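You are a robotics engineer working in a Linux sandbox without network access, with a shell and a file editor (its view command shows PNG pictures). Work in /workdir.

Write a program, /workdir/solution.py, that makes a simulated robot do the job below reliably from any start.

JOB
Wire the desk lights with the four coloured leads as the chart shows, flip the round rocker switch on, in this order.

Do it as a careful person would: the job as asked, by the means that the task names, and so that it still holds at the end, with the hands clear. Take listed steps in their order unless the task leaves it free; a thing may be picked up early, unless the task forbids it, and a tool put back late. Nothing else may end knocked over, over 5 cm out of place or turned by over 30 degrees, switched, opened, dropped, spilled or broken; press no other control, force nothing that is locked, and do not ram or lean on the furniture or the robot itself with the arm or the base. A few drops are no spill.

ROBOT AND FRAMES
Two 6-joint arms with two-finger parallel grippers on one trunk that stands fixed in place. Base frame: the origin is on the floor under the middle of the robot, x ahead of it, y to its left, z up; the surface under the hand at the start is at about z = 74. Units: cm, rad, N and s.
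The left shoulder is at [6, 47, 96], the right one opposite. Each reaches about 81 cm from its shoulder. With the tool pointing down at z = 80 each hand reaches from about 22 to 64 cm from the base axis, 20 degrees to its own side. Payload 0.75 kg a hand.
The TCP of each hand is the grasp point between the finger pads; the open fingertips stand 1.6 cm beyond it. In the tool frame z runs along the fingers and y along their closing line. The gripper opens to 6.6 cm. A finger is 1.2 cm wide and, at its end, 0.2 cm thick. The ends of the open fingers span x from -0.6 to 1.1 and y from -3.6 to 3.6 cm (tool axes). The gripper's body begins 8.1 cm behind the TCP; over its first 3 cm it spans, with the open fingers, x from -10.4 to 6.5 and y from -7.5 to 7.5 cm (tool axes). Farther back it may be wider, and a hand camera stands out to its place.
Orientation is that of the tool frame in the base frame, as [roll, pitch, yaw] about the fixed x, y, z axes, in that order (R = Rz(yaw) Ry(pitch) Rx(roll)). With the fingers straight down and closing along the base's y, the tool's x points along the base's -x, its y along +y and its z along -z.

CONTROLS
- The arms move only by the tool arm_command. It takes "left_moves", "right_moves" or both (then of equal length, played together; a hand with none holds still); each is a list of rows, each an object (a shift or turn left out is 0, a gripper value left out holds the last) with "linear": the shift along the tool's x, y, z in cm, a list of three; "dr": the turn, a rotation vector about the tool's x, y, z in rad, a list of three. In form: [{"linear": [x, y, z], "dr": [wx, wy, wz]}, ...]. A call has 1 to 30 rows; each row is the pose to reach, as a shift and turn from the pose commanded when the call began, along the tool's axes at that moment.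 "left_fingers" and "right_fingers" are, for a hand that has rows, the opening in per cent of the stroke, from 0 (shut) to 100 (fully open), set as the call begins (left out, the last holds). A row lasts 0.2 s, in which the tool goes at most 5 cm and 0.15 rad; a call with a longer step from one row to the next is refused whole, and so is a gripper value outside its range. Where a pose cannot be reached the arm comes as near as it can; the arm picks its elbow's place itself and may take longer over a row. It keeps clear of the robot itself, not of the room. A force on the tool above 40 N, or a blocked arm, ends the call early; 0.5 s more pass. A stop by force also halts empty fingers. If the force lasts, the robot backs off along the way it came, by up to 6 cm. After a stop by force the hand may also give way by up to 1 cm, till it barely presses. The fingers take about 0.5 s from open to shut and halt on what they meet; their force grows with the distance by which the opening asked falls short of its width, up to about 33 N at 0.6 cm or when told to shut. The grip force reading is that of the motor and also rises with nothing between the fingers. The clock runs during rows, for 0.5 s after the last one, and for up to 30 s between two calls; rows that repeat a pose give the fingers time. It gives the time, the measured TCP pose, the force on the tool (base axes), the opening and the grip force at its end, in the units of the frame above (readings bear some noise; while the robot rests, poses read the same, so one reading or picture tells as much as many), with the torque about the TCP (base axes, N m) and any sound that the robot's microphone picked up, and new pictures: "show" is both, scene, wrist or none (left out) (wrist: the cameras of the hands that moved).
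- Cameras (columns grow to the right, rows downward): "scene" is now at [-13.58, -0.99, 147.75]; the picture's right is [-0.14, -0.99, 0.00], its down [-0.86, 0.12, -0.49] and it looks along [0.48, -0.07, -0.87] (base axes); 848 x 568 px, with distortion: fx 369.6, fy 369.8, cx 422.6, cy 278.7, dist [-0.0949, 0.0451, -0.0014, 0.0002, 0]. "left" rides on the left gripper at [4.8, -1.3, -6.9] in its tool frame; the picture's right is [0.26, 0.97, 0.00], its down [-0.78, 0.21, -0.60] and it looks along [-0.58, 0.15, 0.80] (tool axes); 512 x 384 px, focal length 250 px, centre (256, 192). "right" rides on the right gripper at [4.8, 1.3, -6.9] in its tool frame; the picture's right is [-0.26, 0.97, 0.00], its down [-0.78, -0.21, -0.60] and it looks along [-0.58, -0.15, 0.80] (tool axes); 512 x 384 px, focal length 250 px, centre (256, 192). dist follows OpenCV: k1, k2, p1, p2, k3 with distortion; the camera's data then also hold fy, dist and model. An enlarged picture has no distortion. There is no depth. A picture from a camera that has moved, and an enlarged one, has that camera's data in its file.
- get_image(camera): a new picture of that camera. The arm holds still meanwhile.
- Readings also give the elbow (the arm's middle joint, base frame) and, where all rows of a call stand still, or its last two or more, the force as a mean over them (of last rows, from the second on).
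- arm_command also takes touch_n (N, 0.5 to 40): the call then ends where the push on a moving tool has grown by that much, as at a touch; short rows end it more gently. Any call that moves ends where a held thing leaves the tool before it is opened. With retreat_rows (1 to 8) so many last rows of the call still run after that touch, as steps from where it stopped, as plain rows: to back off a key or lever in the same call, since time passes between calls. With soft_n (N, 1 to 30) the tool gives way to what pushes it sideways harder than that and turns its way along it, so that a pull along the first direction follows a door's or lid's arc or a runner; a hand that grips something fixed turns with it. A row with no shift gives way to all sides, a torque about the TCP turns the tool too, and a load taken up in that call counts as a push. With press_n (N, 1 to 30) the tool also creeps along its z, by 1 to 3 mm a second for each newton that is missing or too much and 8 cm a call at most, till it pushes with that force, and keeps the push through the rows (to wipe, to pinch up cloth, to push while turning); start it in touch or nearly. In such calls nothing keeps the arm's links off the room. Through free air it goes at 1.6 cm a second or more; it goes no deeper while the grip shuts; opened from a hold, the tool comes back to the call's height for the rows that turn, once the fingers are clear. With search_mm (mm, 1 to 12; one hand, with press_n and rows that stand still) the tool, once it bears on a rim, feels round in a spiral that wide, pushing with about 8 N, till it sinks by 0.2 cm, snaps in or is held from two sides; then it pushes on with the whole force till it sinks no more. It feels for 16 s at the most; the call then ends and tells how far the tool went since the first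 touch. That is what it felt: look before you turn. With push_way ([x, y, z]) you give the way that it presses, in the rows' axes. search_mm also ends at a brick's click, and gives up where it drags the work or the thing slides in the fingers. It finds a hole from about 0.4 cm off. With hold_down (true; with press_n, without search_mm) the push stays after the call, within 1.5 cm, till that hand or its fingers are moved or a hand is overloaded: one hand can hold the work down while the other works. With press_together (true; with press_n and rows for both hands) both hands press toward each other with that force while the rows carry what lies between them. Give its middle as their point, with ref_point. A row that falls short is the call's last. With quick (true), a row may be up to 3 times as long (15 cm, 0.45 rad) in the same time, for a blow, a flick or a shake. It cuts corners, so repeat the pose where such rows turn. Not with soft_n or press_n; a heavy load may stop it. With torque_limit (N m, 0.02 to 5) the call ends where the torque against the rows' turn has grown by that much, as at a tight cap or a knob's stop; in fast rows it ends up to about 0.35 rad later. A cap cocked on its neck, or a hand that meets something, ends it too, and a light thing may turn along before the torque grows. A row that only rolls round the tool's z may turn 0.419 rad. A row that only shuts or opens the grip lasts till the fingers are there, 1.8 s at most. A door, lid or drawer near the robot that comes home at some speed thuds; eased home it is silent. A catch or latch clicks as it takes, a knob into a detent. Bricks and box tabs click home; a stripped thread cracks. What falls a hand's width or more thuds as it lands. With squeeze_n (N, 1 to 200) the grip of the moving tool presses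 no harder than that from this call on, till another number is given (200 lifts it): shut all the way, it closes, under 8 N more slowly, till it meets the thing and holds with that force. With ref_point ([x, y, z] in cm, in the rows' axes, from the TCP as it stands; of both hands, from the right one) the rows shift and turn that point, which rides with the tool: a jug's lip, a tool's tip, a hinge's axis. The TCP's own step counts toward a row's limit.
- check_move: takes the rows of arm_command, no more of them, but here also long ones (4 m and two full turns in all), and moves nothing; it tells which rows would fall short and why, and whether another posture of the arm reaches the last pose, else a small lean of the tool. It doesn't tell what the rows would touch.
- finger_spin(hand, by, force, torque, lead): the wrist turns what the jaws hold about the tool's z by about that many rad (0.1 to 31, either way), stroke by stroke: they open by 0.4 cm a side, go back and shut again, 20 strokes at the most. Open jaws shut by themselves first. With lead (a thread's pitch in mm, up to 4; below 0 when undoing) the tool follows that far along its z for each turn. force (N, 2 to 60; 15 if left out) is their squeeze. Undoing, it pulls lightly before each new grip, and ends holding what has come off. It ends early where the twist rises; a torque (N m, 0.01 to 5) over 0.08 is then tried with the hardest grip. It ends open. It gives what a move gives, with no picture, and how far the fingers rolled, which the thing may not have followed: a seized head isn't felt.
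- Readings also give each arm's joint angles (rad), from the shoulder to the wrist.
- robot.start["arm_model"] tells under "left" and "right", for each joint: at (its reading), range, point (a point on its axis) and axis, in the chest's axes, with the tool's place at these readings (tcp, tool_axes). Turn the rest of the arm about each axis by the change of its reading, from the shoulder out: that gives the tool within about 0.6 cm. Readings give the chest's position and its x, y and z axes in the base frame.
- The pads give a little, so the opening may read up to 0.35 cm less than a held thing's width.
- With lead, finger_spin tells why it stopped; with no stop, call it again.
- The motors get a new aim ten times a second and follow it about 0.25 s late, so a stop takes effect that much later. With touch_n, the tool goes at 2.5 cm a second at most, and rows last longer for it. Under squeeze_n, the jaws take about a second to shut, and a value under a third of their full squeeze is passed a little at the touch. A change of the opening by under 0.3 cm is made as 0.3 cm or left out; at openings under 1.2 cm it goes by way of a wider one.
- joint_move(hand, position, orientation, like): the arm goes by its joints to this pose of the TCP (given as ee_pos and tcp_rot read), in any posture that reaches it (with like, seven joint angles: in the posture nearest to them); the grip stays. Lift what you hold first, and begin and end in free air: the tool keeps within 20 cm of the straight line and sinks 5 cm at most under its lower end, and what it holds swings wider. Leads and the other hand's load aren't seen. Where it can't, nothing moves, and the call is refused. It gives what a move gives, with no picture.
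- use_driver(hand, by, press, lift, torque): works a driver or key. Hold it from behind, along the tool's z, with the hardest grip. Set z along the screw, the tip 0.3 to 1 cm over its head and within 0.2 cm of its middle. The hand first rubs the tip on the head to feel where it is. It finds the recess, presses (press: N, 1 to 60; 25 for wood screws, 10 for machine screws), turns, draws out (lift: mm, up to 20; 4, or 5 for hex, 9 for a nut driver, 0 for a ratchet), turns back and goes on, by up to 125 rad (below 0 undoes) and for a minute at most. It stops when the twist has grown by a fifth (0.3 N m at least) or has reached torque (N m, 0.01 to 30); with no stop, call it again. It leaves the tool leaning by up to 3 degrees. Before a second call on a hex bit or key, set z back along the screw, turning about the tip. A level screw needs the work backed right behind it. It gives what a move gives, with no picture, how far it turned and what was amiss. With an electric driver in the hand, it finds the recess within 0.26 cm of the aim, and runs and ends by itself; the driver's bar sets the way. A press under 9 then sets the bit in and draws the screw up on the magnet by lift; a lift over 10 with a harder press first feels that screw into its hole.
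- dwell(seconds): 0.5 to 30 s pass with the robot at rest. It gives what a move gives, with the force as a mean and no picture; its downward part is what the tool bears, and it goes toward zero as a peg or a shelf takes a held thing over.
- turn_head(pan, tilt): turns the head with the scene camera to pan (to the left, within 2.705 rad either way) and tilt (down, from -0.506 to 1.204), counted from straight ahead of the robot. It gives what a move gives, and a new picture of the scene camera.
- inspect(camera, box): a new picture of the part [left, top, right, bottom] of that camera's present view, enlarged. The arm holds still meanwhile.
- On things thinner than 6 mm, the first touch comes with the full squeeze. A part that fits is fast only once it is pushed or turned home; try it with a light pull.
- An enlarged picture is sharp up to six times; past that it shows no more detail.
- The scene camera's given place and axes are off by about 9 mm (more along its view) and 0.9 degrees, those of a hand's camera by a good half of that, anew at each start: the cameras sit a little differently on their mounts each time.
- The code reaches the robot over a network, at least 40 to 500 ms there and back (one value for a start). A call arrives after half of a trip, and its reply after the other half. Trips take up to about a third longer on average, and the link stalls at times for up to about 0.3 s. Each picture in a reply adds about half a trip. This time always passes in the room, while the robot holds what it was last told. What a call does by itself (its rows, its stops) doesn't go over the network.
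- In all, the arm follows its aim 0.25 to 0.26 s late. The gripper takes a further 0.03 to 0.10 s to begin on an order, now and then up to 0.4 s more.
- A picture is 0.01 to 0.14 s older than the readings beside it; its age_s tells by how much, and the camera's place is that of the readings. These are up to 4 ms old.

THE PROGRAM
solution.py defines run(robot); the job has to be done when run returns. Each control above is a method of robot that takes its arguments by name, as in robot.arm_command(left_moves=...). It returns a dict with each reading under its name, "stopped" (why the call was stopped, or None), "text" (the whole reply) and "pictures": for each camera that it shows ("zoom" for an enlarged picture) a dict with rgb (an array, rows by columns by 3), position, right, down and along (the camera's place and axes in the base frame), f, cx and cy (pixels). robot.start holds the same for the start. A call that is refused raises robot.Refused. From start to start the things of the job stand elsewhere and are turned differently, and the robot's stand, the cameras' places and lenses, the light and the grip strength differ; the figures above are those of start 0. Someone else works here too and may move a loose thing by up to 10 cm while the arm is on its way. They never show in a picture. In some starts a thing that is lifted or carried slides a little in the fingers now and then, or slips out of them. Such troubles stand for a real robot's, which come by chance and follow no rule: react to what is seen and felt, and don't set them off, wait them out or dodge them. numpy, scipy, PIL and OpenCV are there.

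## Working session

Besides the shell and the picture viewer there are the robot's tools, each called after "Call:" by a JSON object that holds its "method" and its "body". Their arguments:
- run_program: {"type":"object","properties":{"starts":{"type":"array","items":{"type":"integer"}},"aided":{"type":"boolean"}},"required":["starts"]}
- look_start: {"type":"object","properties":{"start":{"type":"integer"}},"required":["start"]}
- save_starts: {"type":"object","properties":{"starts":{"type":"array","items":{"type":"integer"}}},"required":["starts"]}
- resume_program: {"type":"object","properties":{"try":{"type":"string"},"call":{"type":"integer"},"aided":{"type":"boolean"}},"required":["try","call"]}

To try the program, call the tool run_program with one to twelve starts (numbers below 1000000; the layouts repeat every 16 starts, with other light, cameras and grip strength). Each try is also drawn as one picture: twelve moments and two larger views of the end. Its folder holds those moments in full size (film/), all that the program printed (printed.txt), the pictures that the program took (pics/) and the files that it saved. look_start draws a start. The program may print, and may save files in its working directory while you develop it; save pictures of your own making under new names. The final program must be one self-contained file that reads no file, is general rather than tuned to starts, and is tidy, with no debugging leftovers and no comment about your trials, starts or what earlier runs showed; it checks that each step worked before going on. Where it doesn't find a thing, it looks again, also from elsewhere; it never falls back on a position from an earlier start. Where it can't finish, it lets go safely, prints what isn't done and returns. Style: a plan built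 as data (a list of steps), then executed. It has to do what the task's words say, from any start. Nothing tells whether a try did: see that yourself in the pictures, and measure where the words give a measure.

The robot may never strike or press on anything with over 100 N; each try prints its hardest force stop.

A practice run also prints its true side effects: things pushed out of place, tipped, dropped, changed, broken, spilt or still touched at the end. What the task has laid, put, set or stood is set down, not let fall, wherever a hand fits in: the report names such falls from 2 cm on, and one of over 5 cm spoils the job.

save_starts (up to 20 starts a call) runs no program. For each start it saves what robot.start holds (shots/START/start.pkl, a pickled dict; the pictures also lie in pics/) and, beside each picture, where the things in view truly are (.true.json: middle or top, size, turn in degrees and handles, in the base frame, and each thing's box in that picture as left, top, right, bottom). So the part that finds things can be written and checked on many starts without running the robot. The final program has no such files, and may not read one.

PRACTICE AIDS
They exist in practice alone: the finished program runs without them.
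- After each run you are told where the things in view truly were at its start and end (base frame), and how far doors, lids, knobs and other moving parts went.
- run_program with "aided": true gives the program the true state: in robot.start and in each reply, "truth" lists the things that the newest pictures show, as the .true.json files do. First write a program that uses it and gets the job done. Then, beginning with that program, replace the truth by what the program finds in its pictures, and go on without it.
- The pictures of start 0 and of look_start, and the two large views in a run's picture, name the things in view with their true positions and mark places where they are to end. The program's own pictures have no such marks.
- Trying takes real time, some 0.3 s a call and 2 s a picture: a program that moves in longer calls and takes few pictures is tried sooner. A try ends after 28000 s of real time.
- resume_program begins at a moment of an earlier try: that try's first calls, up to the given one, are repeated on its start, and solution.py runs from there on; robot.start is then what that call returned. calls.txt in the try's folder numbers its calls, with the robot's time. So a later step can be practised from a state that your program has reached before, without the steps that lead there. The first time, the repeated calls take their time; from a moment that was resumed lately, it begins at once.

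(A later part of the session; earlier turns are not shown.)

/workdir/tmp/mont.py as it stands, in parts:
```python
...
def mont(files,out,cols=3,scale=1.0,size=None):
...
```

```bash
cd /workdir; cat $(ls -d runs/* | tail -1)/printed.txt | cut -c1-200
```

```text
left cmd [ 30.  45. 100.] err [ 0.2 -0.3  0.1] rot [-0.4  0.2  0.1] F [2.9, -0.4, 1.8] w 6.6 None t 2.2 ["left joints allow a turn about the tool's z of: [3.142, -2.967]"]
right cmd [ 36. -15.  90.] err [ 0.  -0.2 -0.5] rot [-0.3  0.6 -0.4] F [3.0, 3.6, -1.7] w 6.6 None t 3.9 ["right joints allow a turn about the tool's z of: [1.745, -4.189]"]
time_s: 4.9
left_ee_pos: [30.17, 44.72, 100.02]
left_tcp_rot: [-3.135, -0.005, -3.14]
left_force: [2.9, -0.4, 1.0]
left_torque: [0.09, 0.08, 0.03]
left_grip_width: 6.6
left_grip_force: 0.2
left_joint angles: [0.087, -0.36, 0.0, 2.138, 0.009, 1.368, 0.086]
left_elbow: [1.01, 47.4, 126.22]
right_ee_pos: [39.51, -14.49, 83.4]
right_tcp_rot: [-3.124, 0.421, -3.136]
right_force: [-2.2, -2.8, 0.7]
right_torque: [-0.05, 0.02, -0.06]
right_grip_width: 6.6
right_grip_force: 0.0
right_joint angles: [0.913, 0.442, 0.0, 1.813, -0.538, 0.705, 1.292]
right_elbow: [17.1, -32.61, 120.59]
chest position: [0.01, -0.0, 96.02]
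chest axes: [[1.0, 0.0, 0.0], [0.0, 1.0, 0.0], [0.0, 0.0, 1.0]]
head pan, tilt: [-0.14, 1.061]
jm q-q0 [ 1.3  2.7 15.5  5.   3.8 -1.8] err [ 1.3  2.7 15.5  5.   3.8 -1.8] [-2.2, -2.8, 0.7] [-0.05, 0.02, -0.06] 4.9 None
dwell q-q0 [ 0.3  4.3 13.2  3.1 -1.2 -0.5] err [ 0.3  4.3 13.2  3.1 -1.2 -0.5] [-2.0, -3.2, 0.6] [-0.02, 0.04, -0.04] 7.6 None
dwell q-q0 [ 0.4  5.2 11.5  3.5 -0.6 -1. ] err [ 0.4  5.2 11.5  3.5 -0.6 -1. ] [-1.5, -1.5, 1.4] [-0.05, 0.04, -0.06] 10.2 None
dwell q-q0 [ 1.   5.7 11.4  0.3 -1.2  2.2] err [ 1.   5.7 11.4  0.3 -1.2  2.2] [-1.3, -1.9, 0.7] [-0.03, 0.03, -0.06] 13.1 None
  0 q-q0 [ 1.3  6.1 10.7  0.4 -0.8  2.2] err [ 1.3  6.1 10.7  0.4 -0.8  2.2] [-1.6, -1.5, 0.8] [-0.05, 0.06, -0.05] 13.9 None
  5 q-q0 [ 5.7 12.9 10.3  6.8 11.1  6. ] err [0.7 7.9 5.3 1.8 6.1 1. ] [-1.8, -2.2, 1.7] [0.04, -0.07, 0.05] 14.7 None
 10 q-q0 [ 7.6 12.6 12.7 10.7  9.  10.3] err [-2.4  2.6  2.7  0.7 -1.   0.3] [0.7, 1.1, 1.6] [-0.08, -0.01, -0.02] 15.6 None
 15 q-q0 [13.  20.  12.9 18.3 19.5  9.8] err [-2.   5.  -2.1  3.3  4.5 -5.2] [1.3, -0.5, 1.2] [0.0, 0.0, 0.01] 16.4 None
 20 q-q0 [19.8 22.6 26.9 12.8 16.4 29.3] err [-0.2  2.6  6.9 -7.2 -3.6  9.3] [0.1, -0.4, 1.0] [0.05, -0.02, 0.04] 17.4 None
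 25 q-q0 [22.4 30.6 26.3 28.7 23.4 23.4] err [-2.6  5.6  1.3  3.7 -1.6 -1.6] [-0.2, -1.2, 0.7] [0.04, -0.04, 0.03] 18.2 None
 30 q-q0 [28.4 35.3 25.6 34.1 33.  23.9] err [-1.6  5.3 -4.4  4.1  3.  -6.1] [0.6, 0.6, 0.8] [0.1, -0.05, 0.03] 19.1 None
 35 q-q0 [32.3 40.6 34.5 31.6 32.6 34.6] err [-2.7  5.6 -0.5 -3.4 -2.4 -0.4] [-0.4, -1.0, 0.4] [0.05, -0.01, 0.05] 20.0 None
 40 q-q0 [39.  48.3 33.2 39.5 44.  37.2] err [-1.   8.3 -6.8 -0.5  4.  -2.8] [-0.5, -1.7, 1.2] [0.09, -0.05, 0.0] 20.9 None
 35 q-q0 [36.2 48.5 34.8 40.1 41.  32.8] err [ 1.2 13.5 -0.2  5.1  6.  -2.2] [0.3, 0.9, 0.8] [-0.11, -0.01, 0.0] 21.9 None
 30 q-q0 [29.  48.4 33.9 37.9 34.7 27.6] err [-1.  18.4  3.9  7.9  4.7 -2.4] [-1.3, -1.0, -1.0] [-0.03, 0.04, -0.03] 22.8 None
 25 q-q0 [26.8 48.4 34.5 26.7 23.  26.2] err [ 1.8 23.4  9.5  1.7 -2.   1.2] [1.3, 0.6, -2.6] [0.05, 0.01, -0.02] 23.8 None
 20 q-q0 [25.1 48.1 29.1 25.1 27.6 21.4] err [ 5.1 28.1  9.1  5.1  7.6  1.4] [0.0, 0.8, -1.6] [-0.06, 0.06, -0.09] 24.7 None
 15 q-q0 [17.  45.2 23.1 25.8 24.3 10.7] err [ 2.  30.2  8.1 10.8  9.3 -4.3] [0.5, 0.5, -2.3] [-0.1, 0.09, -0.07] 25.6 None
 10 q-q0 [13.5 38.4 23.4 12.8 14.   5.7] err [ 3.5 28.4 13.4  2.8  4.  -4.3] [0.7, 1.6, -1.8] [-0.1, 0.04, -0.09] 26.5 None
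  5 q-q0 [ 7.9 36.8 10.4 12.  14.9  0.5] err [ 2.9 31.8  5.4  7.   9.9 -4.5] [0.8, 1.4, -3.0] [-0.02, 0.07, -0.03] 27.3 None
  0 q-q0 [ 5.3 29.9  9.5  2.3  5.9 -0.2] err [ 5.3 29.9  9.5  2.3  5.9 -0.2] [0.9, 1.6, -2.2] [-0.07, 0.09, -0.05] 28.2 None
 -5 q-q0 [-0.5 26.8  4.6  0.9  4.9 -5.2] err [ 4.5 31.8  9.6  5.9  9.9 -0.2] [0.3, 0.9, -2.5] [-0.06, -0.03, -0.03] 29.0 None
-10 q-q0 [ -8.6  16.    4.3  -3.8 -10.9  -9.6] err [ 1.4 26.  14.3  6.2 -0.9  0.4] [2.0, 1.7, -2.6] [-0.04, 0.02, -0.05] 29.9 None
-15 q-q0 [-13.4  13.4  -0.3 -11.9 -16.7 -19. ] err [ 1.6 28.4 14.7  3.1 -1.7 -4. ] [0.0, 1.6, -2.6] [-0.09, 0.03, -0.08] 30.7 None
-20 q-q0 [-16.5  13.8  -9.4 -19.4 -16.6 -17.1] err [ 3.5 33.8 10.6  0.6  3.4  2.9] [0.3, 0.0, -3.2] [-0.02, 0.05, -0.05] 31.6 None
-25 q-q0 [-22.1  11.4 -16.1 -23.2 -19.4 -24. ] err [ 2.9 36.4  8.9  1.8  5.6  1. ] [0.2, 0.0, -3.0] [-0.08, 0.07, -0.03] 32.5 None
-30 q-q0 [-27.    4.1 -18.4 -26.4 -29.1 -24.7] err [ 3.  34.1 11.6  3.6  0.9  5.3] [0.6, 1.4, -2.2] [-0.06, 0.07, -0.06] 33.4 None
-35 q-q0 [-32.3  -4.  -19.4 -29.9 -35.1 -33.5] err [ 2.7 31.  15.6  5.1 -0.1  1.5] [0.0, 0.4, -2.2] [-0.08, 0.04, -0.1] 34.2 None
-40 q-q0 [-39.9  -6.5 -26.5 -31.8 -39.2 -46.5] err [ 0.1 33.5 13.5  8.2  0.8 -6.5] [0.6, 0.9, -2.7] [-0.06, 0.11, -0.05] 35.1 None
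-35 q-q0 [-38.9  -6.2 -27.8 -34.6 -38.7 -38.6] err [-3.9 28.8  7.2  0.4 -3.7 -3.6] [0.6, 0.5, -1.1] [-0.09, -0.01, -0.04] 35.9 None
-30 q-q0 [-34.8  -7.2 -27.  -29.2 -36.9 -28.6] err [-4.8 22.8  3.   0.8 -6.9  1.4] [2.0, 2.4, -1.0] [0.08, -0.05, 0.05] 36.8 None
-25 q-q0 [-25.8  -7.  -22.5 -30.  -29.7 -20. ] err [-0.8 18.   2.5 -5.  -4.7  5. ] [1.1, 2.4, -0.6] [0.11, 0.0, 0.02] 37.6 None
-20 q-q0 [-24.1  -8.4 -10.  -19.6 -27.3 -24.3] err [-4.1 11.6 10.   0.4 -7.3 -4.3] [1.2, 0.9, -0.6] [0.09, 0.01, 0.01] 38.6 None
-15 q-q0 [-18.4  -7.6 -10.5 -16.6 -18.1 -13.3] err [-3.4  7.4  4.5 -1.6 -3.1  1.7] [0.4, 0.8, -0.4] [0.03, 0.02, 0.02] 39.4 None
-10 q-q0 [-12.5  -7.   -5.  -14.1 -16.1  -7.8] err [-2.5  3.   5.  -4.1 -6.1  2.2] [0.4, 0.5, 1.6] [0.1, -0.03, -0.01] 40.3 None
 -5 q-q0 [-9.7 -3.4 -0.5 -3.  -8.6 -7.4] err [-4.7  1.6  4.5  2.  -3.6 -2.4] [-0.1, 0.2, 0.0] [0.04, -0.06, 0.01] 41.2 None
  0 q-q0 [-1.5  2.4  5.5 -4.5 -6.2  6.1] err [-1.5  2.4  5.5 -4.5 -6.2  6.1] [-0.3, -0.1, 0.6] [0.04, -0.01, -0.03] 42.1 None
dwell q-q0 [-1.4  3.4  7.7 -3.2 -5.5  5.4] err [-1.4  3.4  7.7 -3.2 -5.5  5.4] [-0.1, 0.0, 0.6] [0.03, -0.04, 0.06] 44.8 None
dwell q-q0 [-0.7  4.2  8.5 -5.1 -4.6  8. ] err [-0.7  4.2  8.5 -5.1 -4.6  8. ] [0.3, 0.1, 1.0] [0.01, 0.0, 0.04] 47.4 None
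dwell q-q0 [-1.3  5.2  8.4 -2.4 -5.6  4.6] err [-1.3  5.2  8.4 -2.4 -5.6  4.6] [0.6, -0.7, 0.5] [0.05, -0.02, 0.06] 50.0 None
right cmd [ 42. -17.  77.] err [-0.1 -0.3 -0.4] rot [-0.3  0.4 -0. ] F [0.4, -0.8, 1.2] w 0.0 None t 51.3 ["right joints allow a turn about the tool's z of: [1.571, -4.363]"]
45.0 [ 44.5 -17.8  76.3]  q-q0 [ -56.4   45.4  -66.2   54.     4.5 -110.8] err [ -4.8  -0.2  28.9 -10.1 -13.2   6.9] [-4.2, -2.8, 0.7] [0.09, 0.01, 0.03] 52.1 None
45.5 [ 44.9 -17.5  76.4]  q-q0 [ -59.6   54.2  -88.3   70.2   11.4 -135.4] err [  0.2   0.6  23.6  -4.8 -10.1   1.6] [-3.2, -3.5, 1.2] [0.06, -0.02, 0.08] 53.0 None
46.0 [ 45.3 -17.4  76.4]  q-q0 [ -64.6   61.7 -103.3   78.5   16.2 -147.5] err [ 3.1 -0.1 25.7 -7.3 -9.3  8.7] [-3.6, -4.1, 1.9] [0.08, -0.07, 0.0] 53.8 None
46.5 [ 45.9 -17.5  76.3]  q-q0 [ -75.6   70.7 -121.5   94.2   20.  -173.8] err [-0.1  0.5 24.9 -2.4 -9.6  1.5] [-2.9, -3.7, 1.4] [0.09, -0.04, 0.05] 54.7 None
47.0 [ 46.4 -17.4  76.4]  q-q0 [ -83.3   80.1 -142.9  107.7   26.9 -195.9] err [-0.1  1.5 21.1  0.3 -7.3 -1.7] [-3.2, -2.8, 1.5] [0.03, -0.05, 0.04] 55.5 None
47.5 [ 46.9 -17.4  76.3]  q-q0 [ -89.9   88.8 -160.2  117.5   31.5 -212.8] err [ 1.   1.6 21.7 -0.7 -7.4  0.2] [-3.1, -2.9, 2.4] [0.07, -0.04, 0.03] 56.4 None
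48.0 [ 46.9 -17.3  76.3]  q-q0 [ -89.    95.2 -172.9  131.1   45.4 -227.3] err [ 9.3 -0.9 27.3  2.2  1.6  4.2] [-12.1, -6.9, 8.0] [-0.02, -0.01, 0.03] 57.2 None
48.5 [ 47.  -17.3  76.2]  q-q0 [ -89.2  102.1 -187.7  150.3   62.2 -249. ] err [16.4 -2.9 31.  10.7 13.1  1. ] [-20.6, -11.5, 14.9] [-0.06, 0.08, -0.03] 58.1 None
49.0 [ 47.  -17.2  76.2]  q-q0 [ -88.3  107.6 -199.2  163.2   74.3 -267.3] err [24.6 -6.5 38.4 13.  19.7  0.9] [-26.4, -14.4, 17.4] [-0.1, 0.09, -0.03] 58.9 None
49.5 [ 47.  -17.   76.1]  q-q0 [ -85.   114.3 -210.7  170.3   86.5 -273.6] err [35.  -9.1 46.1  9.6 26.1 12.8] [-6.8, -2.6, 5.3] [-0.02, 0.11, -0.03] 60.0 stopped in row 1 (right hand): the force on t
time_s: 60.0
left_ee_pos: [30.08, 44.75, 100.06]
left_tcp_rot: [-3.133, 0.0, -3.138]
left_force: [-0.5, 0.0, 0.2]
left_torque: [0.01, -0.02, -0.02]
left_grip_width: 6.6
left_grip_force: 0.1
left_joint angles: [0.086, -0.367, 0.0, 2.143, 0.01, 1.365, 0.086]
left_elbow: [0.81, 47.4, 126.12]
right_ee_pos: [46.96, -17.02, 76.07]
right_tcp_rot: [-3.103, 0.393, -3.119]
right_force: [-6.8, -2.6, 5.3]
right_torque: [-0.02, 0.11, -0.03]
right_grip_width: 0.0
right_grip_force: 0.0
right_joint angles: [0.742, 0.688, 0.0, 1.653, -0.527, 0.59, 1.138]
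right_elbow: [23.4, -30.99, 115.41]
right joints allow a turn about the tool's z of: [1.92, -4.189]
chest position: [-0.02, 0.0, 96.01]
chest axes: [[1.0, 0.0, 0.0002], [0.0, 1.0, 0.0], [-0.0002, 0.0, 1.0]]
head pan, tilt: [-0.14, 1.061]
stops so far: 1, the hardest at 41 N
stopped in row 1 (right hand): the force on the tool passed its limit at 41 N (the readings are from after the stop); the commanded pose is now the measured one
right cmd [ 42. -17.  80.] err [-2.1 -0.1 -1.1] rot [-2.3  2.6  0.5] F [2.7, 3.3, -2.7] w 0.0 None t 61.2 ["right joints allow a turn about the tool's z of: [1.745, -4.363]"]
right cmd [ 36. -17.  79.] err [-2.1 -0.5 -0.6] rot [-2.6  2.5  0.3] F [2.0, 4.3, -1.8] w 0.0 None t 62.5 ["right joints allow a turn about the tool's z of: [1.396, -4.538]"]
77.0 [ 33.9 -17.2  77.4]  q-q0 [ 159.7 -109.2  191.3  -42.6   28.1  198.8] err [ 39.8 -31.7  28.   69.9  40.  -36.9] [0.6, 1.0, 1.1] [-0.09, 0.03, -0.06] 63.4 None
76.5 [ 33.8 -17.2  76.9]  q-q0 [161.7 -97.1 195.  -61.1  17.8 218.3] err [ 41.8 -33.5  32.4  69.7  38.6 -38. ] [-0.8, 0.4, 1.8] [-0.09, -0.04, -0.06] 64.2 None
76.0 [ 33.7 -17.2  76.3]  q-q0 [164.2 -78.9 194.7 -78.5   7.7 241.9] err [ 44.3 -29.2  33.   71.   37.3 -35.5] [0.1, -0.3, 1.6] [-0.06, -0.01, -0.06] 65.0 None
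75.5 [ 33.6 -17.3  75.8]  q-q0 [164.7 -65.5 195.6 -98.7  -1.8 263.1] err [ 44.8 -29.9  35.1  69.9  36.1 -35.7] [-4.0, -3.0, 6.9] [-0.07, 0.06, -0.03] 65.9 None
75.0 [ 33.6 -17.2  75.8]  q-q0 [ 167.5  -64.1  196.8 -114.3   -1.8  275.9] err [ 47.6 -42.7  37.7  73.9  44.3 -44.9] [-9.7, -9.4, 21.4] [-0.06, 0.34, -0.01] 66.8 None
74.5 [ 33.6 -17.2  75.7]  q-q0 [ 170.9  -62.7  198.5 -131.8    0.3  295.6] err [ 51.  -55.6  41.3  76.6  54.2 -47.5] [-14.3, -13.0, 32.1] [-0.31, 0.31, -0.08] 67.6 None
74.0 [ 33.6 -17.2  75.8]  q-q0 [ 173.5  -63.2  199.9 -138.4    2.3  302.4] err [ 53.6 -70.5  44.7  90.4  63.7 -63.4] [-2.9, -2.1, 7.9] [0.0, 0.11, -0.01] 68.6 stopped in row 1 (right hand): the force 
time_s: 68.6
left_ee_pos: [30.08, 44.75, 100.07]
left_tcp_rot: [-3.133, 0.0, -3.138]
left_force: [1.0, -0.5, -0.6]
left_torque: [0.03, -0.03, 0.05]
left_grip_width: 6.6
left_grip_force: 0.1
left_joint angles: [0.086, -0.368, 0.0, 2.143, 0.01, 1.365, 0.086]
left_elbow: [0.81, 47.4, 126.12]
right_ee_pos: [33.61, -17.24, 75.76]
right_tcp_rot: [-3.103, 0.422, -3.117]
right_force: [-2.9, -2.1, 7.9]
right_torque: [0.0, 0.11, -0.01]
right_grip_width: 0.0
right_grip_force: 0.2
right_joint angles: [1.002, 0.511, 0.0, 2.061, -0.836, 0.508, 1.712]
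right_elbow: [16.69, -30.28, 119.32]
right joints allow a turn about the tool's z of: [1.222, -4.712]
chest position: [-0.02, 0.01, 96.0]
chest axes: [[1.0, 0.0001, 0.0002], [-0.0001, 1.0, 0.0], [-0.0002, 0.0, 1.0]]
head pan, tilt: [-0.14, 1.061]
stops so far: 2, the hardest at 52 N
stopped in row 1 (right hand): the force on the tool passed its limit at 52 N (the readings are from after the stop); the commanded pose is now the measured one
right cmd [ 36. -17.  85.] err [-2.3 -0.2  1. ] rot [-2.8  1.5  0.3] F [0.6, 0.1, -2.6] w 0.0 None t 70.0 ["right joints allow a turn about the tool's z of: [1.571, -4.363]"]
```

```bash
cd /workdir; df -h . | tail -1; cat > tmp/fing.py <<'E'
import pickle,cv2,numpy as np,sys
sys.path.insert(0,'tmp');from mont import mont
ims=[]
for h in('left','right'):
  for s in (0,1,2,9,11,14):
    d=pickle.load(open(f'shots/{s}/start.pkl','rb'))
    im=d['pictures'][h]['rgb'][70:290,100:420]
    im=(255*(im/255.)**0.5).astype(np.uint8)
    ims.append(cv2.resize(im[:,:,::-1],None,fx=1.8,fy=1.8,interpolation=cv2.INTER_CUBIC))
mont(ims,'tmp/o.png',3)
E
python3 tmp/fing.py
```

```text
/dev/vda        252G  1.6G   80G   2% /
```

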